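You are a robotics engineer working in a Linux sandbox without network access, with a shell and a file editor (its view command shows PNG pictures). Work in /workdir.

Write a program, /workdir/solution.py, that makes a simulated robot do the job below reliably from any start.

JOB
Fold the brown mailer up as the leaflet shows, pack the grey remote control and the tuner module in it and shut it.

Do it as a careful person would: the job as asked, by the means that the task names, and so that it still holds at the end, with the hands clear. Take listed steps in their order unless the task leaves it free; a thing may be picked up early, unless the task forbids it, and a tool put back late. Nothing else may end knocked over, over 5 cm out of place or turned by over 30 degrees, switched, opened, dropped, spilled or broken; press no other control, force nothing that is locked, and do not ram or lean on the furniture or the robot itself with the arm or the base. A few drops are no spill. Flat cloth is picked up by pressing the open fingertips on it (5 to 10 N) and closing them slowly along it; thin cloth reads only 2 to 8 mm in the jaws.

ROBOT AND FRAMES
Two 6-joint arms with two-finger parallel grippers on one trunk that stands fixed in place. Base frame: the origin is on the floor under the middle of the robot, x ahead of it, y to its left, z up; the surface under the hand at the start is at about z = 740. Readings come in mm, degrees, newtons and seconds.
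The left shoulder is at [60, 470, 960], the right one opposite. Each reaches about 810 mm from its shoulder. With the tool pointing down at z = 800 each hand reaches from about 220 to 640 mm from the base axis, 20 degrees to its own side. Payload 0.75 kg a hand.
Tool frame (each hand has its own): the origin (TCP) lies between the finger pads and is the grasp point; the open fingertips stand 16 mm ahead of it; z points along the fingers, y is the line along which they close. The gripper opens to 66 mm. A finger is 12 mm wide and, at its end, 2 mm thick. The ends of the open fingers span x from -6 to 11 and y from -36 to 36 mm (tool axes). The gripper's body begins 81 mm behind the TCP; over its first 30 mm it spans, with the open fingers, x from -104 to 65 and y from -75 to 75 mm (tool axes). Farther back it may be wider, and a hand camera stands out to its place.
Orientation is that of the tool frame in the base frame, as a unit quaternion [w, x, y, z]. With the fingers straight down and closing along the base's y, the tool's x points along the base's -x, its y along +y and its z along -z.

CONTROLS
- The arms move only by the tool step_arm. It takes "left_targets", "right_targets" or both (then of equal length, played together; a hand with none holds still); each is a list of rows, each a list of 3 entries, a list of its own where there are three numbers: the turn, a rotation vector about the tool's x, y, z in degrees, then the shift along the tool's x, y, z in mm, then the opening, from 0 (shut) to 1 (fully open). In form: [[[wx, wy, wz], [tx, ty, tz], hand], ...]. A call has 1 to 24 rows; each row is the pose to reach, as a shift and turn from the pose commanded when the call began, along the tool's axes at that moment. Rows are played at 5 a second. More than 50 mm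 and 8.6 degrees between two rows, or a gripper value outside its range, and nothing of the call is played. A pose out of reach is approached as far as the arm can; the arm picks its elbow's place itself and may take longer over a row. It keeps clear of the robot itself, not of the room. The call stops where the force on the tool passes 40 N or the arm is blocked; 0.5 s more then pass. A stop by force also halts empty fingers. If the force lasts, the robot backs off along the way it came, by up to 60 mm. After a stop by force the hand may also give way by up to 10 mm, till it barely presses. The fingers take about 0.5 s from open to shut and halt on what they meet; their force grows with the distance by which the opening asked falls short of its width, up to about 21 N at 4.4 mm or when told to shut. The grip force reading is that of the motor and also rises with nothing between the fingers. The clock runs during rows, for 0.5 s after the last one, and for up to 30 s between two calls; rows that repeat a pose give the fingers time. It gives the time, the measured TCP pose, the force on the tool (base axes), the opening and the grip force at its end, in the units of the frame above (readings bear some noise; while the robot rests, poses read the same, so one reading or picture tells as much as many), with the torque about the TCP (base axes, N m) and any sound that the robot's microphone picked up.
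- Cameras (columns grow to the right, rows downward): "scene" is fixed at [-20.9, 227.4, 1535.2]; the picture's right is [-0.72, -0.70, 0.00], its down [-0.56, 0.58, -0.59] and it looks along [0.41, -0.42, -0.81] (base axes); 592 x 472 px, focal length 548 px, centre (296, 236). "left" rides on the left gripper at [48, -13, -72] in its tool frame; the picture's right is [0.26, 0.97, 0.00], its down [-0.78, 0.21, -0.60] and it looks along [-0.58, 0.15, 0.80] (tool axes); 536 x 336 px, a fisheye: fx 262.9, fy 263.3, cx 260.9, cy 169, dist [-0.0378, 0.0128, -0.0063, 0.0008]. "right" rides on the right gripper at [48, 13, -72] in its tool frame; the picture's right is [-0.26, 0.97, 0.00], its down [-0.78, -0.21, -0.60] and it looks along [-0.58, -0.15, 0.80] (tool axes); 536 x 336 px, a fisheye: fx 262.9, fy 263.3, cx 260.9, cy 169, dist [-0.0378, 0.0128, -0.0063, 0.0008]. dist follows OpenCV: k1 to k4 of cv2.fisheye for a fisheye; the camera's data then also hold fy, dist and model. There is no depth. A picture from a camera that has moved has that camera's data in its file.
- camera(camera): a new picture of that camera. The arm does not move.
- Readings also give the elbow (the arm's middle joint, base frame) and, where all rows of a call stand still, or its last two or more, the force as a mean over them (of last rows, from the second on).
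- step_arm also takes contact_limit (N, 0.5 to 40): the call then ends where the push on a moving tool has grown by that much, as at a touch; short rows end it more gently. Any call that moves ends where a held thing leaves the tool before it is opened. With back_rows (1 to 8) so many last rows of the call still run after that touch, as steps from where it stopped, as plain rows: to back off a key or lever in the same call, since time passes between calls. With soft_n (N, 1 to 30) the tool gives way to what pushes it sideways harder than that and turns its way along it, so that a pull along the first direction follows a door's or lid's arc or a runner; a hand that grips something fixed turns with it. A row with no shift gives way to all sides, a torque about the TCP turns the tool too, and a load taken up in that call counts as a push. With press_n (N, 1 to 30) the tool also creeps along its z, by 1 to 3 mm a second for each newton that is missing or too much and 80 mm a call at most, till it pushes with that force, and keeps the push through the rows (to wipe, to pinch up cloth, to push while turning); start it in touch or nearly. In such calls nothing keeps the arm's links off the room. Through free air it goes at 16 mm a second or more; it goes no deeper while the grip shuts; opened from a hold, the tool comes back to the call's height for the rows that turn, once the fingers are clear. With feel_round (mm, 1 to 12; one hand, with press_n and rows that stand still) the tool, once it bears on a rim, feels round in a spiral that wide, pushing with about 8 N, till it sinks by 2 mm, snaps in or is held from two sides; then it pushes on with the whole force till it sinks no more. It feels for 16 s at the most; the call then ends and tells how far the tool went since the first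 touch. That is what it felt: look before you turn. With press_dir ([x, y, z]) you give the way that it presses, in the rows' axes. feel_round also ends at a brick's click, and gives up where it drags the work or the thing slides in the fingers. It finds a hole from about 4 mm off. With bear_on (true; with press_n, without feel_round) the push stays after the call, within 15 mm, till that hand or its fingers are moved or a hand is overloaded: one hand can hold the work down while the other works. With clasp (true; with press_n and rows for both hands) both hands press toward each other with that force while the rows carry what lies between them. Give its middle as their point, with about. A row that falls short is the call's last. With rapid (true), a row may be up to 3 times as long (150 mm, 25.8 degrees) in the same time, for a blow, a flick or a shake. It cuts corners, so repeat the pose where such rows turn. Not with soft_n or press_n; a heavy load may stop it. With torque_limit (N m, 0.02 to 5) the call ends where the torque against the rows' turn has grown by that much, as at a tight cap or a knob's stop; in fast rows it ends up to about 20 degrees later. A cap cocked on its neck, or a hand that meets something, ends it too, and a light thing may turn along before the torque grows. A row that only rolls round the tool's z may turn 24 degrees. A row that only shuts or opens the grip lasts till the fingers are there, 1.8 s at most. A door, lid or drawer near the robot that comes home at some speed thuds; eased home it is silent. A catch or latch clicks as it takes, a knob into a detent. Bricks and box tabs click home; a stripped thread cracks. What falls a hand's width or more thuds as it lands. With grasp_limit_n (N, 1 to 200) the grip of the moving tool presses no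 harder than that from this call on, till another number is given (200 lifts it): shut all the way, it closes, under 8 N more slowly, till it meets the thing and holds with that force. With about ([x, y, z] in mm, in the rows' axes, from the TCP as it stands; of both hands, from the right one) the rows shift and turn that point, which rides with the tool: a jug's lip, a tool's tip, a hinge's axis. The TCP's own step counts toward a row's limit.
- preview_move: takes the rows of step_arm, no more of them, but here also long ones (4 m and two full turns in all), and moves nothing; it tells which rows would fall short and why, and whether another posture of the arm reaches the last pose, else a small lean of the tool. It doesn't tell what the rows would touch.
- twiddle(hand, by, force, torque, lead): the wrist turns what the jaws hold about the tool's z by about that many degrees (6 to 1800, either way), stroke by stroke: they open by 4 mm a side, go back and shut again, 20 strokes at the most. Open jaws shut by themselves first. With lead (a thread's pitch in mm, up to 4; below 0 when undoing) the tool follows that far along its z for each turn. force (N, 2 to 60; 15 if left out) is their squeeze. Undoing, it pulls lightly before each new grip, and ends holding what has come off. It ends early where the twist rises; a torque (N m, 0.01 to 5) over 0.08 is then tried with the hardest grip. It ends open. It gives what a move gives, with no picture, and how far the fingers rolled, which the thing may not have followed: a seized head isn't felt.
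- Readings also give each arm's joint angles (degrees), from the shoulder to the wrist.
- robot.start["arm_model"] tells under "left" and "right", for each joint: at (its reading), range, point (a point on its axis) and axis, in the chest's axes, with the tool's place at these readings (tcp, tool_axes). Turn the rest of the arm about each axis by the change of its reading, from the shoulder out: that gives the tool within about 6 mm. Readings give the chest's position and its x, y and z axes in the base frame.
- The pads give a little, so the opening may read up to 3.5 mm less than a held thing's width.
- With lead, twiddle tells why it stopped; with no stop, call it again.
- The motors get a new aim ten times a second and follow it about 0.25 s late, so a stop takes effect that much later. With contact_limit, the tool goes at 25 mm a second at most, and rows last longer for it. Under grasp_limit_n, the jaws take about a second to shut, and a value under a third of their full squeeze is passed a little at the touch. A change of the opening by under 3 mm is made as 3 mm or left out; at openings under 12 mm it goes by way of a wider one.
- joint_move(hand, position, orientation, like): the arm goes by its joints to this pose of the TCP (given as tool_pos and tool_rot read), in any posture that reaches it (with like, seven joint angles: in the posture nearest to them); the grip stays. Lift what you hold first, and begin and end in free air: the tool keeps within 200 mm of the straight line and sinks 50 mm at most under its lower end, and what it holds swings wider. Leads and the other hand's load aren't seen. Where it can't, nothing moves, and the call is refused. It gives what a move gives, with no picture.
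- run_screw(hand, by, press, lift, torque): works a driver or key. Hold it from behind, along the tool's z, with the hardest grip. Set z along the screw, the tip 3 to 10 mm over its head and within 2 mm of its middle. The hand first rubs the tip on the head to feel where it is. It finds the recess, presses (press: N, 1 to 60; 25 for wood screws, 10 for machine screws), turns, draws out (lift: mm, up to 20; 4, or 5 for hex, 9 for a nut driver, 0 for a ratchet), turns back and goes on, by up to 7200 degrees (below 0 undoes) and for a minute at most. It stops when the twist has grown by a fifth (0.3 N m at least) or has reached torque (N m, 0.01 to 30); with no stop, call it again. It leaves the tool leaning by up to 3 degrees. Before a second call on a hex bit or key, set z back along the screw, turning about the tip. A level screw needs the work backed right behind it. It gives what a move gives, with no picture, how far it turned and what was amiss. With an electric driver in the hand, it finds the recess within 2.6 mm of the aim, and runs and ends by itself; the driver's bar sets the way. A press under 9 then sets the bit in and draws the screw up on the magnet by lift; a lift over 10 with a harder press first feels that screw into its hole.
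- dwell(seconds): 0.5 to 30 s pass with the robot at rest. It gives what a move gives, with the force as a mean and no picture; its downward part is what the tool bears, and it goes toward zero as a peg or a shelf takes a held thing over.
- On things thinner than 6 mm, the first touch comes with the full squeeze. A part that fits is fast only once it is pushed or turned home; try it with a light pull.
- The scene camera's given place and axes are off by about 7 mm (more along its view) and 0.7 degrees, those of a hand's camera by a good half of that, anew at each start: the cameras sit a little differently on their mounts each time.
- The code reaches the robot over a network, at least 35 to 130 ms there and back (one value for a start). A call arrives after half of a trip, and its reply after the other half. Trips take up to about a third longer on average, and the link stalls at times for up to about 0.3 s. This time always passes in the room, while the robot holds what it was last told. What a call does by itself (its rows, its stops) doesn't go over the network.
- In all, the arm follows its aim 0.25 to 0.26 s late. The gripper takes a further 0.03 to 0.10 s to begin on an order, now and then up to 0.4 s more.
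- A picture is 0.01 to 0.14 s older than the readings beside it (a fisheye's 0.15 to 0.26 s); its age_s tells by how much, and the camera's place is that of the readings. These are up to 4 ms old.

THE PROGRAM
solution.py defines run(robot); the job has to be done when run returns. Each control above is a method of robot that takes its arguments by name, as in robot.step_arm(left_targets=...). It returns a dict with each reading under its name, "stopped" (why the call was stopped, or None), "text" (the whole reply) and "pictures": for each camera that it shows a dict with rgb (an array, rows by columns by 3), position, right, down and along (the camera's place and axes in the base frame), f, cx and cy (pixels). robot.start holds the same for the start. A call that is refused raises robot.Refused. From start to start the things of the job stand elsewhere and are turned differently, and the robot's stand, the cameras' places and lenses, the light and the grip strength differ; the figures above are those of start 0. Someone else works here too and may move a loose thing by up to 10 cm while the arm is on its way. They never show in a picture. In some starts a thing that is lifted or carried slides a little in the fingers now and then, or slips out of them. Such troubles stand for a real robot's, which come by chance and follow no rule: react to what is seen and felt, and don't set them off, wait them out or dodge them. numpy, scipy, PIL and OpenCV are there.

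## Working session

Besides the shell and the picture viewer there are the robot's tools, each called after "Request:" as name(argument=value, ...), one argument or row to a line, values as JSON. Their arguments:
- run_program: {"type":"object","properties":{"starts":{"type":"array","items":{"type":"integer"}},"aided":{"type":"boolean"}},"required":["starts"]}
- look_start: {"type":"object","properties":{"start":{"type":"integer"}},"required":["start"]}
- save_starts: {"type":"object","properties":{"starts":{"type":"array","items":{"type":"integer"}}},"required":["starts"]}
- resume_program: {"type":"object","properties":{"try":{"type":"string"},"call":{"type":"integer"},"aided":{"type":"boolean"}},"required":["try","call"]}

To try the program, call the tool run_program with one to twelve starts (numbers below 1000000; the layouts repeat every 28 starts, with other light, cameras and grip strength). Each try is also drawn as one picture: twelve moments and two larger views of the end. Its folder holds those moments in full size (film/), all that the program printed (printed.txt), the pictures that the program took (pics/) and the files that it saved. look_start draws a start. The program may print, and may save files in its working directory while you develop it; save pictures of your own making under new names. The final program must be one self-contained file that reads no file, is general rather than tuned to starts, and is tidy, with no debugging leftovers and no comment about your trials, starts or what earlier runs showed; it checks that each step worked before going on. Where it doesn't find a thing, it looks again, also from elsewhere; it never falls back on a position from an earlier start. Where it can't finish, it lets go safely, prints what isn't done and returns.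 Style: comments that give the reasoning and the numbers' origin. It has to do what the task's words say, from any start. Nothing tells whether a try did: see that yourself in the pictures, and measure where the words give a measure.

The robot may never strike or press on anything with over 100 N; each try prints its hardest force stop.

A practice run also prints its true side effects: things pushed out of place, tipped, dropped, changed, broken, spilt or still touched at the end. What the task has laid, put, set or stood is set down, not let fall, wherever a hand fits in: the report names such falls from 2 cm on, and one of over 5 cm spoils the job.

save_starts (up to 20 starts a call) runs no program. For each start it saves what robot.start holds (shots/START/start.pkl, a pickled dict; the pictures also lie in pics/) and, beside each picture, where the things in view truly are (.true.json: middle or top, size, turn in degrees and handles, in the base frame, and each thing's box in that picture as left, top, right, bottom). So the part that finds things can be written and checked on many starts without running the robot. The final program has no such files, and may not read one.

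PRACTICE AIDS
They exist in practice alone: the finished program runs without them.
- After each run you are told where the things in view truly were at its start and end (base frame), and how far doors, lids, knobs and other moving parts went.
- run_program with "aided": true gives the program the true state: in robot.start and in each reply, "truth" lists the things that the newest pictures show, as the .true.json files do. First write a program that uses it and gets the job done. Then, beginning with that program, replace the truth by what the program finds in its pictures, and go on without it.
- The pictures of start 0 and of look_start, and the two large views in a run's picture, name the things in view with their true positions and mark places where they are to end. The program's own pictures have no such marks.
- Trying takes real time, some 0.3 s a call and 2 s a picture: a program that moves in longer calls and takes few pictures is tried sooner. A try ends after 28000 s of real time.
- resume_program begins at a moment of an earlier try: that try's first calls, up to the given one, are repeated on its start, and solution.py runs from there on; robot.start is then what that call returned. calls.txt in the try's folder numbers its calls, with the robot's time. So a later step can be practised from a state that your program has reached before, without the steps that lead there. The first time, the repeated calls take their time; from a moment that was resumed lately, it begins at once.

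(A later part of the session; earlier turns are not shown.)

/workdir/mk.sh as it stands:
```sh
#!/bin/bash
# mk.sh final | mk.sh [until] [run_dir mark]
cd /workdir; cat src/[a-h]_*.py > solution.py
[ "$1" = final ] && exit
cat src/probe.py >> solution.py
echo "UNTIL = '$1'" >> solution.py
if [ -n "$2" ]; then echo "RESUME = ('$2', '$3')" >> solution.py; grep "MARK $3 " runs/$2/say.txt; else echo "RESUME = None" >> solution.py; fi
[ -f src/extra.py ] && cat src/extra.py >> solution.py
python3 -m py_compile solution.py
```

```bash
cd /workdir && ls runs | tail -8 && ./mk.sh "" 095_start30 crease_left && cat rs.sh sv.py
```

```text
091_start3
092_start3
093_start3
094_start3
095_start30
095_start36
095_start38
095_start43
#414 MARK crease_left t 909.6 real 459 
#!/bin/bash
# rs.sh N [grep pattern]: say.txt of the last N runs (headline lines only unless a pattern is given)
cd /workdir
for d in $(ls -d runs/* | tail -${1:-1}); do echo "== $d"; if [ -n "$2" ]; then grep -E "$2" $d/say.txt; else grep -vE '^#[0-9]+ \. ' $d/say.txt; fi | cut -c1-${W:-170}; done
"""sv.py run[_start] calls... : sheet of logged views with overlays (yellow: estimate, red: truth)"""
import sys,glob,pickle,os
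exec(''.join(open(f).read() for f in sorted(glob.glob('/workdir/src/[a-c]_*.py'))))
from tools import mosaic
np.set_printoptions(precision=1,suppress=True,linewidth=200)
def rd(r): 
    n,_,s=str(r).partition('_'); return sorted(glob.glob(f'/workdir/runs/{int(n):03d}_start{s or "*"}'))[0]
def load(r): return pickle.load(open(rd(r)+'/log.pkl','rb'))
def view(e):
    v=View(e['picture'],e['camera']); m=e['seen'].astype(np.float32)*v.seen; v.seen=m
    for k in('mat','card','grey','card_only','ground','green'): setattr(v,k,getattr(v,k)*m)
    return v
def draw(im,v,faces,col,k):
    for f in faces:
        if (apply(inv(v.camera),f)[:,2]>3).all(): cv2.polylines(im,[(((v.project(f)+.5)*k-.5)*16).astype(np.int32)],True,col,1,cv2.LINE_AA,4)
def image(e,mode='o',k=1):
    v=view(e); im=np.clip(e['picture']['rgb'][...,::-1].astype(float)**.8*3.2,0,255).astype(np.uint8)
    if 'c' in mode: im=(np.dstack([v.grey,v.mat+v.grey*.6,v.card])*255).clip(0,255).astype(np.uint8)
    im=cv2.resize(im,None,fx=k,fy=k,interpolation=cv2.INTER_CUBIC if k>1 else cv2.INTER_AREA)
    if 't' in mode and e['tB'] is not None: draw(im,v,mailer_faces(e['tB'],e['tang'])[1::2],(0,0,255),k)
    if 'o' in mode and e['B'] is not None: draw(im,v,mailer_faces(e.get('fitB',e['B']),e.get('fit',e['angles']))[1::2],(0,255,255),k)
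    cv2.putText(im,f"{e['n']}{e['cam'][0]}",(3,14),0,.5,(0,255,255),1); return im
if __name__=='__main__':
    ims=[]; mode=os.environ.get('M','o'); k=float(os.environ.get('K',1))
    for a in sys.argv[1:]:
        r,_,c=a.partition(':'); L=load(r); ims+=[image(e,mode,k) for e in L if not c or str(e['n']) in c.split(',')]
    mosaic(ims,'/workdir/v/a.png',int(os.environ.get('C',3)),1)
```

Request:
resume_program(
  try="095_start30",
  call=414,
  aided=true,
)

```text
start 30: the program ran to its end; ended at 967 s after 34 calls; force stops 0; side effects: none; picture: runs/096_start30/film.png
truly, at the start (base frame, mm): brown mailer middle [333.0, 73.0, 741.0], turned -105.0 degrees; grey remote control middle [523.0, -306.0, 749.0], turned 141.0 degrees; brown mailer inside top [337.0, 72.0, 743.0], turned -105.0 degrees; tuner module middle [510.0, 319.0, 748.0], turned 180.0 degrees; brown mailer right back ear middle [386.0, -60.0, 741.0], turned to 0.0 degrees (shut 90.0, open 0.0); brown mailer right lid wing middle [473.0, -73.0, 741.0], turned to 0.0 degrees (shut 90.0, open 0.0); brown mailer right wall top middle [292.0, -79.0, 741.0], turned to 0.0 degrees (shut 90.0, open 0.0); brown mailer right inner wall middle [283.0, -111.0, 741.0], turned to 0.0 degrees (shut 90.0, open 0.0); brown mailer right outer wall middle [301.0, -46.0, 741.0], turned to -0.0 degrees (shut 90.0, open 0.0); brown mailer left outer wall middle [366.0, 193.0, 741.0], turned to -0.0 degrees (shut 90.0, open 0.0); brown mailer left wall top middle [375.0, 226.0, 741.0], turned to 0.0 degrees (shut 90.0, open 0.0); brown mailer left inner wall middle [383.0, 258.0, 741.0], turned to 0.0 degrees (shut 90.0, open 0.0); brown mailer left front ear middle [281.0, 207.0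, 741.0], turned to -0.0 degrees (shut 90.0, open 0.0); brown mailer left back ear middle [446.0, 162.0, 741.0], turned to 0.0 degrees (shut 90.0, open 0.0); brown mailer back wall middle [417.0, 51.0, 741.0], turned to -0.0 degrees (shut 90.0, open 0.0); brown mailer lid middle [500.0, 28.0, 741.0], turned to -0.0 degrees (shut 90.0, open 0.0)
truly, at the end (base frame, mm): brown mailer middle [355.0, -7.0, 741.0], turned -90.0 degrees; grey remote control middle [385.0, 0.0, 752.0], turned 180.0 degrees; brown mailer inside top [359.0, -7.0, 743.0], turned -90.0 degrees; tuner module middle [330.0, -13.0, 751.0], turned 179.0 degrees; lens brush middle [325.0, 527.0, 789.0], turned -90.0 degrees; air blower middle [400.0, 527.0, 796.0], turned -90.0 degrees; brown mailer right wall top middle [355.0, -97.0, 802.0], turned to 92.7 degrees (shut 90.0, open 0.0); brown mailer left wall top middle [355.0, 83.0, 802.0], turned to 94.4 degrees (shut 90.0, open 0.0); brown mailer right outer wall middle [355.0, -100.0, 772.0], turned to 89.6 degrees (shut 90.0, open 0.0); swab tube middle [475.0, 527.0, 785.0], turned -90.0 degrees; brown mailer right lid wing middle [355.0, -88.0, 778.0], turned to 91.8 degrees (shut 90.0, open 0.0); brown mailer right inner wall middle [355.0, -93.0, 772.0], turned to 86.6 degrees (shut 90.0, open 0.0); brown mailer left outer wall middle [355.0, 87.0, 772.0], turned to 89.6 degrees (shut 90.0, open 0.0); brown mailer left inner wall middle [355.0, 80.0, 772.0], turned to 84.9 degrees (shut 90.0, open 0.0); brown mailer left lid wing middle [356.0, 74.0, 778.0], turned to 92.2 degrees (shut 90.0, open 0.0); screen cleaner middle [550.0, 527.0, 792.0], turned -90.0 degrees
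truly, parts that move: brown mailer right back ear turns from 90 (shut) to 0 (open) degrees: 0 at the start, 0 to 157.1 on the way, 89.5 at the end; brown mailer right lid wing turns from 90 (shut) to 0 (open) degrees: 0 at the start, -1.4 to 172 on the way, 91.8 at the end; brown mailer right wall top turns from 90 (shut) to 0 (open) degrees: 0 at the start, 0 to 95.5 on the way, 92.7 at the end; brown mailer right inner wall turns from 90 (shut) to 0 (open) degrees: 0 at the start, 0 to 110 on the way, 86.6 at the end; brown mailer right outer wall turns from 90 (shut) to 0 (open) degrees: -0 at the start, -0.1 to 90.4 on the way, 89.6 at the end; brown mailer left outer wall turns from 90 (shut) to 0 (open) degrees: -0 at the start, -0 to 90.6 on the way, 89.6 at the end; brown mailer left wall top turns from 90 (shut) to 0 (open) degrees: 0 at the start, 0 to 99.3 on the way, 94.4 at the end; brown mailer left inner wall turns from 90 (shut) to 0 (open) degrees: 0 at the start, -0.1 to 103.8 on the way, 84.9 at the end
ok
```

View /workdir/runs/096_start30/film.png

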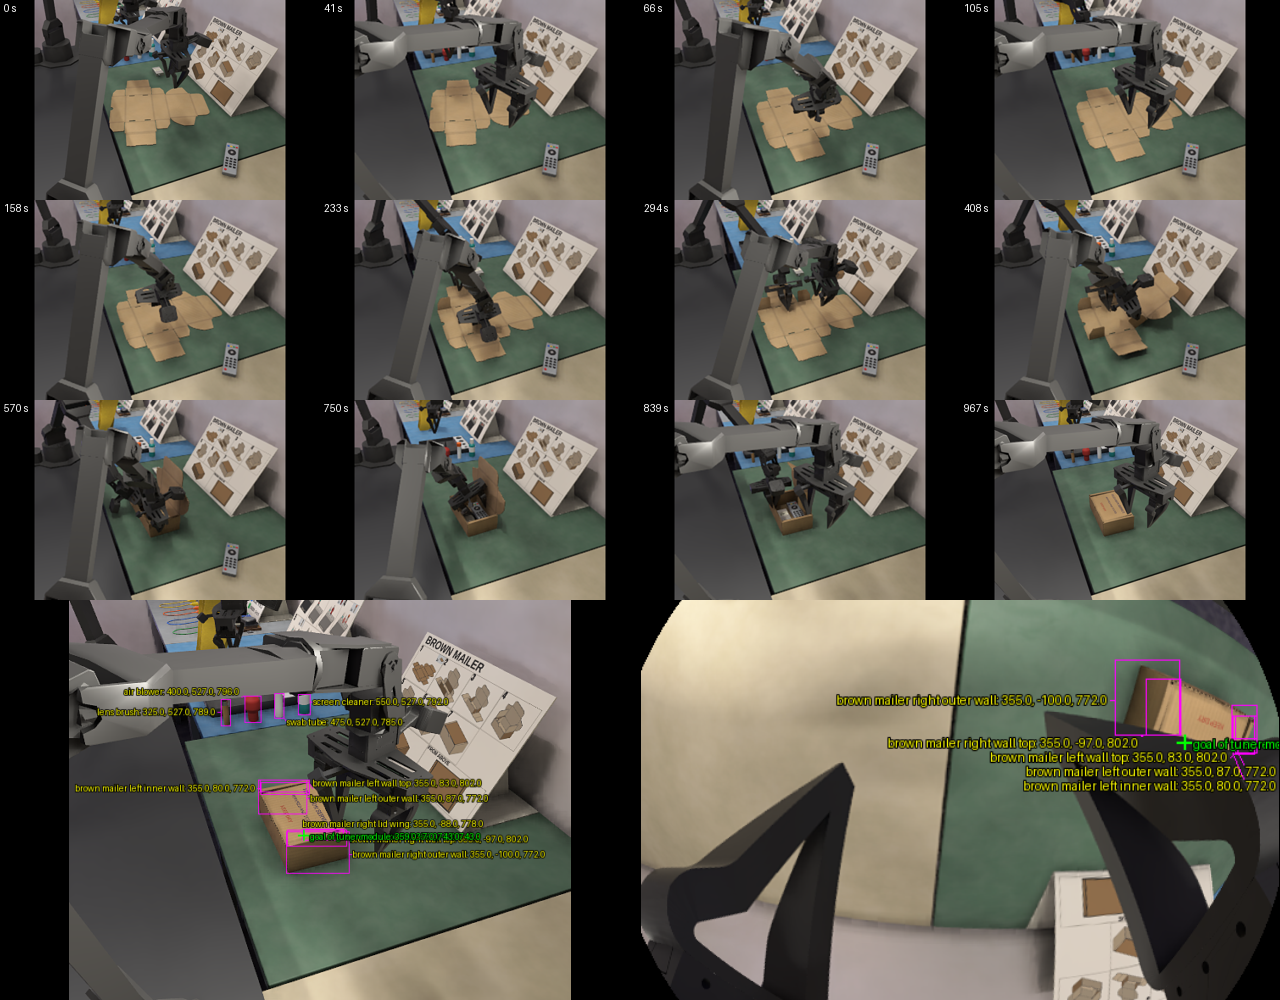

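```bash
cd /workdir && W=200 ./rs.sh 1 . | head -70
```

```text
== runs/096_start30
#415 . shut_lid:5 l [-41.1 148.7 188.6] e [-1 -1 -1] F [-4  6 -1] w 65.5 o 6 back=90 lfear=90 lbear=90 lout=90 ltop=94 linn=85 rbear=90 rout=90 rtop=93 rinn=87 rwin=92 front=90 lwin=92 rfear=90 tuck=5
#416 SURVEY shut_lid:5 l True n246 s0.78 e0.20 B [360.  -0.   0.] off [10.4  1.9  0.2] front=84/90 tuck=41/52 lfear=82/90 linn=90/85 rfear=83/90 rbear=82/90
#417 . shut_lid:6 l [-31.4 330.2 242.5] e [ 0 -1 -1] F [ 6 -2  0] w 65.5 o 4 
#418 . tuck_in:31 l [ 45.4 100.7 235.8] e [-1  1  0] F [-5  6 -2] w 0.0 o 4 
#419 . tuck_in:33 l [ 35.2  -1.1 214.6] e [-2 -1  0] F [-6 11 -4] w 0.0 o 4 
#420 . tuck_in:33 l [ 32.1  -0.1 203.1] e [-1 -1 -4] F [  8 -14   2] w 0.0 o 5 
#421 . tuck_in:35 l [  3.    0.7 182.8] e [ 2  0 -1] F [  7 -12   2] w 0.0 o 3 lid=9 tuck=66
#422 . tuck_in:35 l [-13.6  -0.5 159.3] e [6 3 0] F [  5 -10   2] w 0.0 o 3 lid=17 tuck=88
#423 . tuck_in:37 r [ 62.4 137.6 188.2] e [0 1 0] F [-7  4  1] w 0.0 o 8 
#424 . tuck_in:38 r [ 61.9  -5.6 119.8] e [-1 -2  2] F [-7  6  1] w 0.0 o 7 
#425 . tuck_in:39 r [ 46.7  -2.  108. ] e [ 3  1 -3] F [12 -7 -4] w 0.0 o 6 tuck=86
#426 . tuck_in:42 l [-29.7  -3.2 143.4] e [4 0 1] F [ 4 -9  2] w 0.0 o 12 lid=26 tuck=93 B[348  -4   0]
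#426 . tuck_in:42 r [ 39.   -2.3 105.8] e [ 1  1 -3] F [11 -5 -3] w 0.0 o 9 
#427 . tuck_in:42 l [-38.7  -2.9 129.6] e [ 3 -2  4] F [ 1 -7  3] w 0.0 o 11 lid=34 tuck=97
#427 . tuck_in:42 r [ 33.4  -3.5 102.9] e [-1 -1 -4] F [ 9 -7 -3] w 0.0 o 7 
#428 . tuck_in:42 l [-42.8  -3.2 116.8] e [ 1 -4  4] F [-1 -3  6] w 0.0 o 11 lid=40 tuck=105
#428 . tuck_in:42 r [ 28.8  -4.2 100.4] e [-3 -2 -4] F [ 9 -7 -1] w 0.0 o 6 
#429 . tuck_in:42 l [-42.   -0.8 105.1] e [ 2 -3  4] F [-2 -2  5] w 0.0 o 8 lid=46 tuck=109 B[353  -2  -1]
#429 . tuck_in:42 r [ 26.6  -6.6 100.1] e [-3 -4 -2] F [ 7 -5 -2] w 0.0 o 5 
#430 . tuck_in:42 l [-42.3   1.9  96.3] e [ 4 -1  2] F [-3 -2  4] w 0.0 o 2 lid=48 tuck=113
#430 . tuck_in:42 r [25.7 -4.2 99.4] e [-2 -2  1] F [1 2 0] w 0.0 o 5 
#431 . tuck_in:42 l [-44.4   0.4  90.5] e [ 4 -1  3] F [-3 -3  4] w 0.0 o 8 lid=54
#431 . tuck_in:42 r [21.  -5.8 95.6] e [-3 -4  1] F [ 6 -4  3] w 0.0 o 5 
#432 . tuck_in:42 l [-47.4  -0.1  84.3] e [ 4 -1  3] F [-2 -2  4] w 0.0 o 3 lid=62 tuck=111
#432 . tuck_in:42 r [16.9 -3.8 90. ] e [-4 -2 -1] F [3 0 2] w 0.0 o 4 
#433 . tuck_in:42 l [-48.  -0.  77.] e [ 5 -1  2] F [-3  0  3] w 0.0 o 5  B[355  -3   0]
#433 . tuck_in:42 r [16.3 -4.1 88.8] e [-3 -2  1] F [2 1 6] w 0.0 o 4 
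#434 . tuck_in:42 l [-51.4  -0.7  73.7] e [ 5 -2  3] F [-3 -2  3] w 0.0 o 6 lid=70 tuck=104
#434 . tuck_in:42 r [13.9 -3.2 83. ] e [-4 -1 -1] F [ 3 -2  5] w 0.0 o 4 
#435 . tuck_in:42 l [-52.1   0.2  67.7] e [ 7 -1  3] F [-2 -2  4] w 0.0 o 5 lid=75 tuck=101 B[357  -5   0]
#435 . tuck_in:42 r [12.6 -2.3 78.4] e [-4 -1 -3] F [ 3 -2  5] w 0.0 o 5 
#436 . tuck_in:44 l [-95.5   0.4  62.3] e [ 0  0 -3] F [ 2 -9 -4] w 0.0 o 5 lid=86 tuck=94
#436 . tuck_in:44 r [ 9.6 -2.  67.8] e [-5  0 -4] F [ 1 -1  6] w 0.0 o 10 
#437 . tuck_in:46 r [ 7.1 -1.2 63.4] e [-2  1 -4] F [-3  4  0] w 0.0 o 10 lid=91 tuck=88 B[355  -6   0]
#438 . tuck_in:47 l [-96.    0.9 151.4] e [-1  0 -4] F [ 1  0 -4] w 0.0 o 4 
#438 . tuck_in:47 r [  6.9  -2.1 152.8] e [-2  0 -4] F [ 1  0 -4] w 0.0 o 4 
#439 . tuck_in:48 l [-30.9 330.4 242.5] e [ 1  0 -1] F [ 6 -3  1] w 66.0 o 6 
#439 . tuck_in:48 r [-33.9 331.8 243. ] e [-1  1  0] F [ 6 -3  1] w 66.0 o 6 
#440 . check_lid:3 r [-40.1 148.7 187.8] e [ 0 -1 -2] F [-4  5  0] w 66.0 o 5 
#441 SURVEY check_lid:3 r True n223 s0.87 e0.13 B [365.  -4.  -0.] off [10.1  1.5 -0.2] front=84/89 lid=80/91 tuck=60/88 lfear=82/90 linn=90/85 rfear=82/90
#442 . press_lid:5 r [-34.5  -4.9 134.3] e [-2  0  0] F [-5 10 -1] w 0.0 o 5 
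#443 . press_lid:6 r [-33.9  -6.6  80.4] e [-1 -2  1] F [ 1 -1  2] w 0.0 o 4 
#444 . press_lid:7 r [-35.1  -4.9  60.8] e [-2  0 -4] F [ 2 -4 10] w 0.0 o 4 
#445 . press_lid:9 r [-34.4  -4.9 130.4] e [-2  0 -4] F [ 0 -1 -4] w 0.0 o 4 
#446 . check_lid:3 r [-38.9 149.6 188.1] e [ 1  0 -2] F [ 6 -7  0] w 66.0 o 4 
#447 SURVEY check_lid:3 r True n212 s0.86 e0.12 B [364.  -6.  -0.] off [ 9.4  1.1 -0.1] lid=78/91 tuck=60/88 lfear=82/90 linn=90/85 rfear=83/90
#448 . shut_lid:13 r [-35.6 323.7 244.4] e [ 0 -1  1] F [ 6 -3  1] w 66.0 o 3 
#448 MARK shut_lid t 967.2 real 24 
```

```bash
cd /workdir && ./mk.sh "" 095_start43 tilt_front
```

```text
#225 MARK tilt_front t 502.4 real 256 
```

Request:
resume_program(
  try="095_start43",
  call=225,
  aided=true,
)

```text
start 43: the program ran to its end; ended at 1592 s after 417 calls; force stops 3, the hardest at 50 N; side effects: none; picture: runs/097_start43/film.png
truly, at the start (base frame, mm): brown mailer middle [327.0, -54.0, 741.0], turned -61.0 degrees; grey remote control middle [447.0, -406.0, 749.0], turned -172.0 degrees; brown mailer inside top [330.0, -52.0, 743.0], turned -61.0 degrees; tuner module middle [463.0, 268.0, 748.0], turned -93.0 degrees; brown mailer right inner wall middle [419.0, -222.0, 741.0], turned to 0.0 degrees (shut 90.0, open 0.0); brown mailer right wall top middle [403.0, -193.0, 741.0], turned to 0.0 degrees (shut 90.0, open 0.0); brown mailer right front ear middle [307.0, -196.0, 741.0], turned to -0.0 degrees (shut 90.0, open 0.0); brown mailer right outer wall middle [386.0, -163.0, 741.0], turned to -0.0 degrees (shut 90.0, open 0.0); brown mailer right back ear middle [457.0, -114.0, 741.0], turned to 0.0 degrees (shut 90.0, open 0.0); brown mailer left outer wall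 middle [267.0, 55.0, 741.0], turned to -0.0 degrees (shut 90.0, open 0.0); brown mailer left wall top middle [251.0, 84.0, 741.0], turned to 0.0 degrees (shut 90.0, open 0.0); brown mailer left inner wall middle [235.0, 113.0, 741.0], turned to 0.0 degrees (shut 90.0, open 0.0); brown mailer left back ear middle [347.0, 88.0, 741.0], turned to 0.0 degrees (shut 90.0, open 0.0); brown mailer front wall middle [251.0, -96.0, 741.0], turned to 0.0 degrees (shut 90.0, open 0.0); brown mailer left front ear middle [196.0, 5.0, 741.0], turned to -0.0 degrees (shut 90.0, open 0.0); brown mailer back wall middle [403.0, -12.0, 741.0], turned to -0.0 degrees (shut 90.0, open 0.0)
truly, at the end (base frame, mm): brown mailer middle [367.0, -10.0, 741.0], turned -91.0 degrees; grey remote control middle [447.0, -406.0, 749.0], turned -172.0 degrees; brown mailer inside top [371.0, -10.0, 743.0], turned -91.0 degrees; tuner module middle [463.0, 268.0, 748.0], turned -93.0 degrees; lens brush middle [325.0, 377.0, 789.0], turned -90.0 degrees; air blower middle [400.0, 377.0, 796.0], turned -90.0 degrees; swab tube middle [475.0, 377.0, 785.0], turned -90.0 degrees; brown mailer right lid wing middle [427.0, -115.0, 858.0], turned to 0.0 degrees (shut 90.0, open 0.0); brown mailer left lid wing middle [430.0, 94.0, 858.0], turned to 0.1 degrees (shut 90.0, open 0.0); brown mailer left inner wall middle [370.0, 181.0, 746.0], turned to 0.2 degrees (shut 90.0, open 0.0); brown mailer right wall top middle [366.0, -100.0, 803.0], turned to 87.3 degrees (shut 90.0, open 0.0); screen cleaner middle [550.0, 377.0, 792.0], turned -90.0 degrees; brown mailer left wall top middle [369.0, 148.0, 745.0], turned to -1.1 degrees (shut 90.0, open 0.0); brown mailer left front ear middle [313.0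, 106.0, 771.0], turned to 5.3 degrees (shut 90.0, open 0.0); brown mailer right outer wall middle [366.0, -103.0, 772.0], turned to 89.5 degrees (shut 90.0, open 0.0); brown mailer right inner wall middle [366.0, -96.0, 773.0], turned to 92.0 degrees (shut 90.0, open 0.0)
truly, parts that move: brown mailer right inner wall turns from 90 (shut) to 0 (open) degrees: 0 at the start, -13.1 to 108.7 on the way, 92 at the end; brown mailer right wall top turns from 90 (shut) to 0 (open) degrees: 0 at the start, -4.7 to 94.7 on the way, 87.3 at the end; brown mailer right front ear turns from 90 (shut) to 0 (open) degrees: -0 at the start, -0 to 161.2 on the way, 89.5 at the end; brown mailer right outer wall turns from 90 (shut) to 0 (open) degrees: -0 at the start, -0 to 90.9 on the way, 89.5 at the end; brown mailer right back ear turns from 90 (shut) to 0 (open) degrees: 0 at the start, 0 to 158.7 on the way, 89.5 at the end; brown mailer left outer wall turns from 90 (shut) to 0 (open) degrees: -0 at the start, -0.1 to 90.4 on the way, 2.8 at the end; brown mailer left wall top turns from 90 (shut) to 0 (open) degrees: 0 at the start, -2.4 to 10.1 on the way, -1.1 at the end; brown mailer left inner wall turns from 90 (shut) to 0 (open) degrees: 0 at the start, -15.8 to 112.2 on the way, 0.2 at the end
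#387 TROUBLE ['fold_left:1540', 'lock_side:1490'] Trouble('the tabs of the left wall did not click home')
#466 TROUBLE ['fold_left:1540', 'lock_side:1490'] Trouble('the tabs of the left wall did not click home')
#547 TROUBLE ['fold_left:1540', 'lock_side:1490'] Trouble('the tabs of the left wall did not click home')
#634 TROUBLE ['fold_left:1540', 'lock_side:1490'] Trouble('the tabs of the left wall did not click home')
#642 GAVE UP fold_left the tabs of the left wall did not click home
```

```bash
cd /workdir && W=170 ./rs.sh 1 | head -90
```

```text
== runs/097_start43
#230 SURVEY hold_floor:6 r True n375 s0.85 e0.22 B [382. -10.  -2.] off [4.4 2.3 0. ] 
#240 SURVEY check_upright:2 l True n307 s0.93 e0.22 B [381. -12.  -1.] off [ 2.1  3.6 -0.3] front=92/86
#249 SURVEY check_upright:2 r True n290 s0.91 e0.23 B [381. -17.  -3.] off [3.4 2.5 0.2] front=89/90
#257 SURVEY check_upright:2 r True n233 s0.63 e0.47 B [391. -13.   2.] off [ 6.2  1.3 -0.1] back=90/88 lbear=81/90
#267 STOP stopped in row 8 (right hand): the force on the tool passed its limit at 40 N (t
#274 SURVEY lock_side:15 r True n311 s0.90 e0.31 B [401.   1.   3.] off [3.2 3.4 0. ] lfear=82/89 rbear=83/93 rout=48/91 rtop=46/7 rinn=64/24
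#280 STOP stopped in row 5 (right hand): the force on the tool passed its limit at 50 N (t
#287 SURVEY lock_side:15 r True n309 s0.76 e0.37 B [401.  -2.   3.] off [2.8 1.3 0. ] lfear=82/89 rfear=84/89 rbear=82/88 rout=11/81 rtop=42/1 rinn=56/3
#298 HEARD click, click
#302 SURVEY lock_side:15 r True n313 s0.96 e0.21 B [400.  -2.   2.] off [4.1 2.2 0.4] lfear=82/89 rfear=82/90 rbear=82/90 rout=89/90 rtop=42/80 rinn=62/99
#312 MARK fold_right t 718.3 real 134 
#314 SURVEY fold_left:9 r True n264 s0.92 e0.18 B [389.  -9.   4.] off [4.1 2.1 0.1] front=83/90 lbear=94/82 rfear=83/90 rbear=82/90
#325 SURVEY fold_left:21 l True n314 s0.85 e0.22 B [375. -12.  -0.] off [3.3 2.3 0.7] lbear=93/82 rfear=83/90 rbear=82/90
#341 SURVEY lock_side:15 l True n242 s0.62 e0.24 B [375. -10.  -1.] off [2.7 3.1 0.4] lbear=92/82 lout=-3/6 ltop=50/-1 linn=67/40 rfear=83/90 rbear=82/90
#356 SURVEY lock_side:15 l True n255 s0.65 e0.21 B [375.  -9.  -1.] off [2.  3.8 0.2] lbear=93/82 lout=1/10 ltop=53/-1 linn=64/37 rfear=83/90 rbear=82/90
#369 STOP stopped in row 3 (left hand): the held thing left the tool; the commanded pose i
#374 SURVEY lock_side:15 l True n267 s0.72 e0.26 B [377. -15.  -2.] off [ 1.9 -3.9 -0.4] lfear=82/88 lbear=93/87 lout=34/70 ltop=48/-1 linn=66/54 rfear=83/90 rbear=84/90
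#380 STOP stopped in row 5 (left hand): the force on the tool passed its limit at 40 N (th
#387 SURVEY lock_side:15 l True n234 s0.64 e0.33 B [381. -11.  -4.] off [ 1.8  3.6 -0.4] lfear=82/88 lout=22/83 ltop=47/1 linn=61/13 rfear=83/90 rbear=84/90
#387 TROUBLE ['fold_left:1540', 'lock_side:1490'] Trouble('the tabs of the left wall did not click home')
#397 SURVEY take_stock:6 r True n214 s0.80 e0.25 B [374. -12.  -8.] off [ 3.1  2.9 -0.7] front=81/88 lbear=93/84 lout=32/49 ltop=47/1 linn=60/12 rfear=83/90 rbear=83/90
#400 SURVEY fold_left:9 r True n229 s0.80 e0.20 B [374. -12.  -7.] off [ 2.8  3.4 -0.4] front=80/88 lbear=93/84 lout=43/49 ltop=48/1 linn=60/12 rfear=83/90 rbear=83/90
#411 SURVEY fold_left:21 l True n234 s0.66 e0.23 B [376. -15.  -1.] off [ 2.9 -0.1  0. ] lbear=93/84 ltop=47/1 linn=60/12 rfear=83/90 rbear=83/90
#421 SURVEY lock_side:15 l True n243 s0.63 e0.25 B [375. -12.  -1.] off [ 2.4  3.2 -0.2] lfear=82/6 lbear=92/82 lout=-3/3 ltop=51/-1 linn=65/1 rfear=83/90 rbear=83/90
#436 SURVEY lock_side:15 l True n254 s0.65 e0.27 B [375. -11.  -1.] off [ 1.5  2.9 -0.5] lfear=82/6 lbear=92/82 lout=-4/3 ltop=55/-1 linn=66/-0 rfear=83/90 rbear=83/90
#451 SURVEY lock_side:15 l True n243 s0.64 e0.22 B [375. -11.  -1.] off [2.1 3.5 0.6] lfear=82/6 lbear=92/82 lout=-3/3 ltop=60/-1 linn=65/-0 rfear=83/90 rbear=83/90 rtop=
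#466 SURVEY lock_side:15 l True n249 s0.65 e0.24 B [375. -10.  -1.] off [2.2 2.7 0.6] lfear=82/6 lbear=92/82 lout=-1/3 ltop=63/-1 linn=65/0 rfear=83/90 rbear=83/90 rtop=9
#466 TROUBLE ['fold_left:1540', 'lock_side:1490'] Trouble('the tabs of the left wall did not click home')
#476 SURVEY take_stock:6 r True n220 s0.82 e0.14 B [374.  -6.  -3.] off [3.2 2.7 0.1] lfear=82/9 lbear=92/82 ltop=63/-1 linn=65/0 rfear=83/90 rbear=83/90 rtop=95/88
#479 SURVEY fold_left:9 r True n216 s0.81 e0.18 B [374.  -7.  -3.] off [3.2 2.5 0.1] lfear=82/9 lbear=92/82 ltop=62/-1 linn=65/0 rfear=83/90 rbear=83/90 rtop=95/88
#487 SURVEY fold_left:21 l True n241 s0.64 e0.24 B [374.  -6.  -3.] off [ 2.4  3.3 -0.1] lfear=82/10 lbear=91/82 ltop=66/-1 linn=67/0 rfear=83/90 rbear=83/90 rtop=96/88
#502 SURVEY lock_side:15 l True n246 s0.65 e0.24 B [374.  -5.  -3.] off [ 2.9  2.6 -0.1] lfear=82/6 lbear=91/82 lout=-0/3 ltop=71/-1 linn=64/-0 rfear=83/90 rbear=83/90 rt
#517 SURVEY lock_side:15 l True n238 s0.63 e0.26 B [374.  -3.  -3.] off [2.8 3.9 0.7] lfear=82/5 lbear=91/82 lout=-1/3 ltop=75/-1 linn=65/0 rfear=83/90 rbear=83/90 rtop=9
#532 SURVEY lock_side:15 l True n255 s0.64 e0.26 B [374.  -3.  -3.] off [2.6 3.  0.6] lfear=82/4 lbear=91/82 lout=1/3 ltop=81/-1 linn=66/0 rfear=83/90 rbear=83/90 rtop=97
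#547 SURVEY lock_side:15 l True n246 s0.67 e0.26 B [374.  -3.  -4.] off [2.4 3.6 0.4] lfear=82/5 lbear=91/81 lout=0/3 ltop=88/-1 linn=69/0 rfear=83/90 rbear=83/90 rtop=98
#547 TROUBLE ['fold_left:1540', 'lock_side:1490'] Trouble('the tabs of the left wall did not click home')
#552 REACH right  row 6 (row 6: the arm would meet the robot's body; short by 13.0 mm and 0.0 degrees)
#560 SURVEY take_stock:6 r True n221 s0.83 e0.17 B [373.   2.  -5.] off [2.9 3.3 0.6] lfear=82/6 lbear=91/81 ltop=86/-1 linn=69/0 rfear=83/90 rbear=83/90 rtop=98/87
#563 SURVEY fold_left:9 r True n201 s0.77 e0.17 B [373.   2.  -5.] off [2.8 3.3 0.6] lfear=82/6 lbear=91/81 ltop=85/-1 linn=69/0 rfear=83/90 rbear=83/90 rtop=98/87
#574 SURVEY fold_left:21 l True n279 s0.77 e0.25 B [373. -13.  -1.] off [ 2.5  1.  -0.4] lfear=81/7 lbear=91/81 ltop=94/-1 linn=78/0 rfear=83/90 rbear=83/90 rtop=98/88
#589 SURVEY lock_side:15 l True n276 s0.73 e0.21 B [373. -10.  -1.] off [ 2.5  3.7 -0.2] lfear=81/6 lbear=91/81 lout=3/3 ltop=103/-1 linn=71/-0 rfear=83/90 rbear=83/90 rt
#604 SURVEY lock_side:15 l True n280 s0.73 e0.22 B [373. -10.  -1.] off [ 2.5  2.8 -0.3] lfear=81/6 lbear=92/81 lout=3/3 ltop=107/-1 linn=67/-0 rfear=83/90 rbear=83/90 rt
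#619 SURVEY lock_side:15 l True n274 s0.71 e0.24 B [371.  -9.  -2.] off [0.7 3.6 0.4] lfear=81/5 lbear=93/81 lout=2/3 ltop=109/-1 linn=65/0 rfear=83/90 rbear=83/90 rtop=9
#634 SURVEY lock_side:15 l True n280 s0.71 e0.22 B [372.  -9.  -1.] off [2.2 3.7 0.6] lfear=81/4 lbear=93/81 lout=3/3 ltop=110/-1 linn=64/0 rfear=83/90 rbear=83/90 rtop=1
#634 TROUBLE ['fold_left:1540', 'lock_side:1490'] Trouble('the tabs of the left wall did not click home')
#642 GAVE UP fold_left the tabs of the left wall did not click home
```

```bash
cd /workdir && W=210 ./rs.sh 1 . | awk -F'[# ]' '$2>=257 && $2<=345' | grep -v SURVEY
```

```text
#258 . lift_side:3 r [-23.6 234.7  45.3] e [-2  3  0] F [1 1 2] w 0.0 o 21 
#259 . lift_side:4 r [-22.1 225.9   9.8] e [0 0 0] F [-4  2  4] w 0.0 o 21 
#260 . lift_side:5 r [-20.4 172.3  33.1] e [ 2  1 -1] F [-4  4  3] w 0.0 o 21 rout=8 rtop=11 rinn=48
#262 . lift_side:7 r [-22.6 156.9  67.7] e [-1  1 -1] F [-1 -1  2] w 0.0 o 21 back=86 rfear=86 rout=41 rtop=1 rinn=24
#263 . roll_side:6 r [-23.2 165.   59.5] e [-1  1 -1] F [ 1 -2  2] w 0.0 o 20 
#264 . roll_side:7 r [-22.3 149.5  49.1] e [0 0 0] F [-4  3  4] w 0.0 o 20 
#265 . roll_side:8 r [-22.9 103.9  72.5] e [-1  0  0] F [-6  8  2] w 21.8 o 20 rfear=90 rbear=90 rout=90
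#266 . steer_tips:1 r [-22.4 103.   60.4] e [ 0  8 -1] F [-3 11 24] w 20.4 o 21 lbear=92 lout=1 rfear=106 rbear=100 rtop=9 B[386 -12   2]
#267 STOP stopped in row 8 (right hand): the force on the tool passed its limit at 40 N (t
#267 . sync left
#268 . steer_tips:1 r [-5.  98.6 61.7] e [-1 -1  0] F [1 2 0] w 24.1 o 25 lfear=89 rfear=90 rbear=90 rtop=7 B[399  -2   4]
#269 . back_out:3 r [ -2.2 104.   61.1] e [ 3  5 -1] F [ 3  2 -1] w 38.1 o 26 rfear=94 rbear=93 rtop=15
#270 . back_out:12 r [-24.  100.8 150. ] e [ 0 -5  7] F [ 1 -2 -4] w 40.3 o 24 front=90 rfear=87 rtop=7
#271 . back_out:12 r [-25.4 102.9 234.9] e [-2 -3  8] F [ 0  0 -5] w 40.3 o 23 
#272 . lock_side:15 r [-41.1 147.3 196.6] e [-1 -3  7] F [ 6 -5  0] w 66.1 o 23 
#272 . sync right
#275 . roll_again:8 r [-22.4 165.8  92.6] e [ 0  2 -2] F [0 0 2] w 66.1 o 23 rout=50 B[397  -3   3]
#277 . steer_tips:1 r [-32.7  95.3  48.9] e [-11   1 -12] F [-4  6  1] w 22.4 o 23 lbear=90 rfear=89 rbear=88 rout=77 rtop=-1 rinn=-3
#278 . steer_tips:1 r [-19.1  90.5  43.1] e [ 3 -1 11] F [-2  0 12] w 10.6 o 25 lbear=92 rfear=92 rbear=91 rout=90 rtop=-5 rinn=-13
#279 . seat_tabs:8 r [-17.8  92.4  43.3] e [ 4  2 11] F [-11  14  18] w 5.3 o 22 rfear=90 rtop=-1 rinn=-6 B[399  -2   4]
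#280 STOP stopped in row 5 (right hand): the force on the tool passed its limit at 50 N (t
#280 . sync left
#281 . seat_tabs:9 r [-18.   92.1  43.4] e [0 0 0] F [-3  3  1] w 5.3 o 23 
#282 . back_out:3 r [-17.3  92.4  44.2] e [1 0 1] F [ 2 -4 -3] w 21.6 o 23 rbear=88 rout=81 rtop=2 rinn=2
#283 . back_out:12 r [-33.2  91.3 131.7] e [ 3 -1  6] F [ 1  0 -4] w 21.6 o 23 rinn=6
#284 . back_out:12 r [-35.7  91.5 215.8] e [ 0 -1  6] F [ 1 -1 -4] w 21.3 o 22 rinn=3
#285 . lock_side:15 r [-38.2 149.6 196.1] e [2 0 6] F [ 6 -6 -1] w 66.1 o 23 
#285 . sync right
#288 . lift_side:3 r [-21.9 232.8  43.7] e [ 0  1 -1] F [ 1 -1  2] w 0.0 o 22 rout=30 rtop=-2 rinn=-3
#289 . lift_side:4 r [-21.1 225.4  10.1] e [ 1 -1  0] F [-4  2  3] w 0.0 o 22 rout=38
#290 . lift_side:5 r [-21.9 171.3  32.8] e [ 0  0 -1] F [-3  2  3] w 0.0 o 21 rfear=86 rbear=83 rout=44
#292 . lift_side:7 r [-22.4 157.3  68. ] e [ 0  1 -1] F [ 0 -1  2] w 0.0 o 22 lbear=90 rout=53 rtop=2 rinn=4 B[398  -4   3]
#293 . roll_again:8 r [-21.5 163.3  95.9] e [ 1  2 -2] F [ 6 -3 -4] w 63.6 o 22 rfear=88 rout=66
#295 . steer_tips:1 r [-22.6  92.7  59. ] e [-1 -2 -2] F [0 4 8] w 22.7 o 20 rbear=89 rout=84 rtop=84 rinn=32
#296 . steer_tips:1 r [-19.5  88.7  35. ] e [ 3 -2  2] F [ 6 -7 -1] w 10.9 o 20 rfear=90 rout=90 rtop=70 rinn=107
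#297 . seat_tabs:8 r [-20.3  89.8  34.5] e [ 2 -1  3] F [-4  6  4] w 9.2 o 21 rinn=109 B[396  -4   2]
#298 HEARD click, click
#298 . seat_tabs:9 r [-22.2  90.4  17.2] e [ 0  0 -1] F [ 4 -3 12] w 9.0 o 21 rtop=81 rinn=100
#299 . seat_tabs:10 r [-24.7  93.6  15.2] e [-2  3 -5] F [ 3 -4 -5] w 26.9 o 21 
#300 . seat_tabs:11 r [-24.1  90.4  77.5] e [-1  0 -3] F [ 0 -1 -5] w 26.9 o 22 
#301 . lock_side:15 r [-39.5 150.3 189.1] e [ 1  0 -1] F [ 6 -6 -1] w 65.8 o 21 
#303 . press_top:2 r [-22.3  87.1 120.3] e [ 0 -1  0] F [-5  5  0] w 0.0 o 22 
#304 . press_top:3 r [-21.3  88.2  68.9] e [1 0 0] F [ 0 -1  4] w 0.0 o 22 
#305 . press_top:4 r [-21.5  88.6  65.1] e [0 1 0] F [ 2  1 22] w 0.0 o 20 rtop=95 rinn=86
#306 . press_top:5 r [-24.2  87.8 123.2] e [-2  0 -2] F [ 2 -1 -5] w 0.0 o 21 
#307 . lock_side:21 r [-85.4 325.9 245.3] e [0 0 2] F [ 5 -2  0] w 65.5 o 22 
#308 . fold_right:19 l [15.  74.9 11.1] e [ 2 -4  4] F [ 1 -1  2] w 26.0 o 6 lfear=82 lbear=84 B[387 -12   4]
#309 . fold_right:20 l [13.8 80.4 94.9] e [ 1  1 -2] F [ 0  0 -4] w 26.0 o 6 lbear=82 B[385 -11   4]
#310 . fold_right:21 l [ -9.1  91.8 131. ] e [ 1  1 -2] F [ 0 -1 -5] w 26.0 o 4 
#312 . fold_right:22 l [-57.2 334.5 243.8] e [ 1 -1  0] F [ 6 -3  0] w 66.1 o 3 
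#312 MARK fold_right t 718.3 real 134 
#313 . fold_left:9 r [-72.5  57.2 202.2] e [-3 -3  2] F [-5  7 -2] w 65.5 o 6 
#316 . fold_left:10 r [ -6.3  89.4 100.5] e [ 0  0 -2] F [ 5 -7 -3] w 29.7 o 3 
#317 . fold_left:11 r [19.  87.5 13.3] e [ 1 -2  1] F [-4  4  4] w 29.7 o 3 
#318 . fold_left:15 r [20.9 87.  14.5] e [ 3 -2  2] F [-2  2  3] w 8.4 o 3  B[386  -8   4]
#319 . slide_tray:3 r [-0.1 93.1 13.7] e [2 0 1] F [ 6 -6 -2] w 8.4 o 3  B[372 -13   0]
#320 . fold_left:17 r [17.4 88.5 13.6] e [-1  0  1] F [ 3 -4 -3] w 29.4 o 3 rtop=93
#321 . fold_left:18 r [17.8 87.6  7.8] e [ 0 -1  1] F [-4  5  4] w 29.4 o 3 
#322 . fold_left:19 r [15.7 88.2  5.2] e [-2 -1 -1] F [ 1  2 21] w 30.2 o 2 
#323 . fold_left:20 r [14.9 89.4  5.5] e [-3  0 -1] F [-4  3 24] w 9.8 o 2 rinn=88
#324 . fold_left:21 l [-43.2 150.5 188.9] e [-3  1 -1] F [-4  6 -1] w 66.1 o 23 
#326 . lift_side:3 l [-21.  233.5  45.1] e [1 2 0] F [1 0 3] w 0.0 o 23 
#327 . lift_side:4 l [-22.3 225.8   9.8] e [0 0 0] F [-4  1  5] w 0.0 o 23 
#328 . lift_side:5 l [-21.6 171.5  32.9] e [ 0  1 -1] F [-4  4  2] w 0.0 o 22 lout=4 ltop=7 linn=64
#330 . lift_side:7 l [-21.3 156.2  68.1] e [ 1  0 -1] F [ 1 -1  2] w 0.0 o 22 lout=6 ltop=-1 linn=40
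#331 . roll_side:6 l [-21.  164.9  60.1] e [1 1 0] F [0 0 2] w 0.0 o 22 
#332 . roll_side:7 l [-22.4 149.2  48.3] e [ 0 -1 -1] F [-4  3  4] w 0.0 o 23 
#333 . roll_side:8 l [-24.7 100.4  73.5] e [-3 -4  1] F [-4  6  0] w 22.7 o 22 
#334 . steer_tips:1 l [-32.7  97.   48.8] e [-11   3 -12] F [ 1 -1  4] w 22.7 o 22 
#335 . steer_tips:1 l [-22.3  92.5  29.2] e [ 0  1 -3] F [ 3 -5 -4] w 8.7 o 22 
#336 . seat_tabs:8 l [-22.1  91.3  30.6] e [ 0  1 -1] F [-3  7  0] w 2.0 o 22 lfear=89
#337 . seat_tabs:9 l [-22.8  92.3  16.5] e [-1  2 -1] F [ 3 -3 15] w 2.5 o 22 
#338 . seat_tabs:10 l [-25.3  94.6  15.6] e [-2  2 -4] F [ 4 -4 -6] w 26.6 o 22 lfear=82
#339 . seat_tabs:11 l [-24.   92.7  76.7] e [-1  0 -3] F [ 0 -2 -4] w 26.6 o 22 
#340 . lock_side:15 l [-39.6 150.6 188. ] e [ 0  1 -2] F [ 4 -6 -2] w 65.5 o 23 
#342 . lift_side:3 l [-22.9 232.7  43.7] e [-1  1 -1] F [ 1 -1  3] w 0.0 o 23 
#343 . lift_side:4 l [-21.7 225.7   9.1] e [ 0  0 -1] F [-4  3  4] w 0.0 o 22 
#344 . lift_side:5 l [-22.4 171.2  33.1] e [ 0  0 -1] F [-4  4  4] w 0.0 o 22 lout=12 ltop=4 linn=54
```

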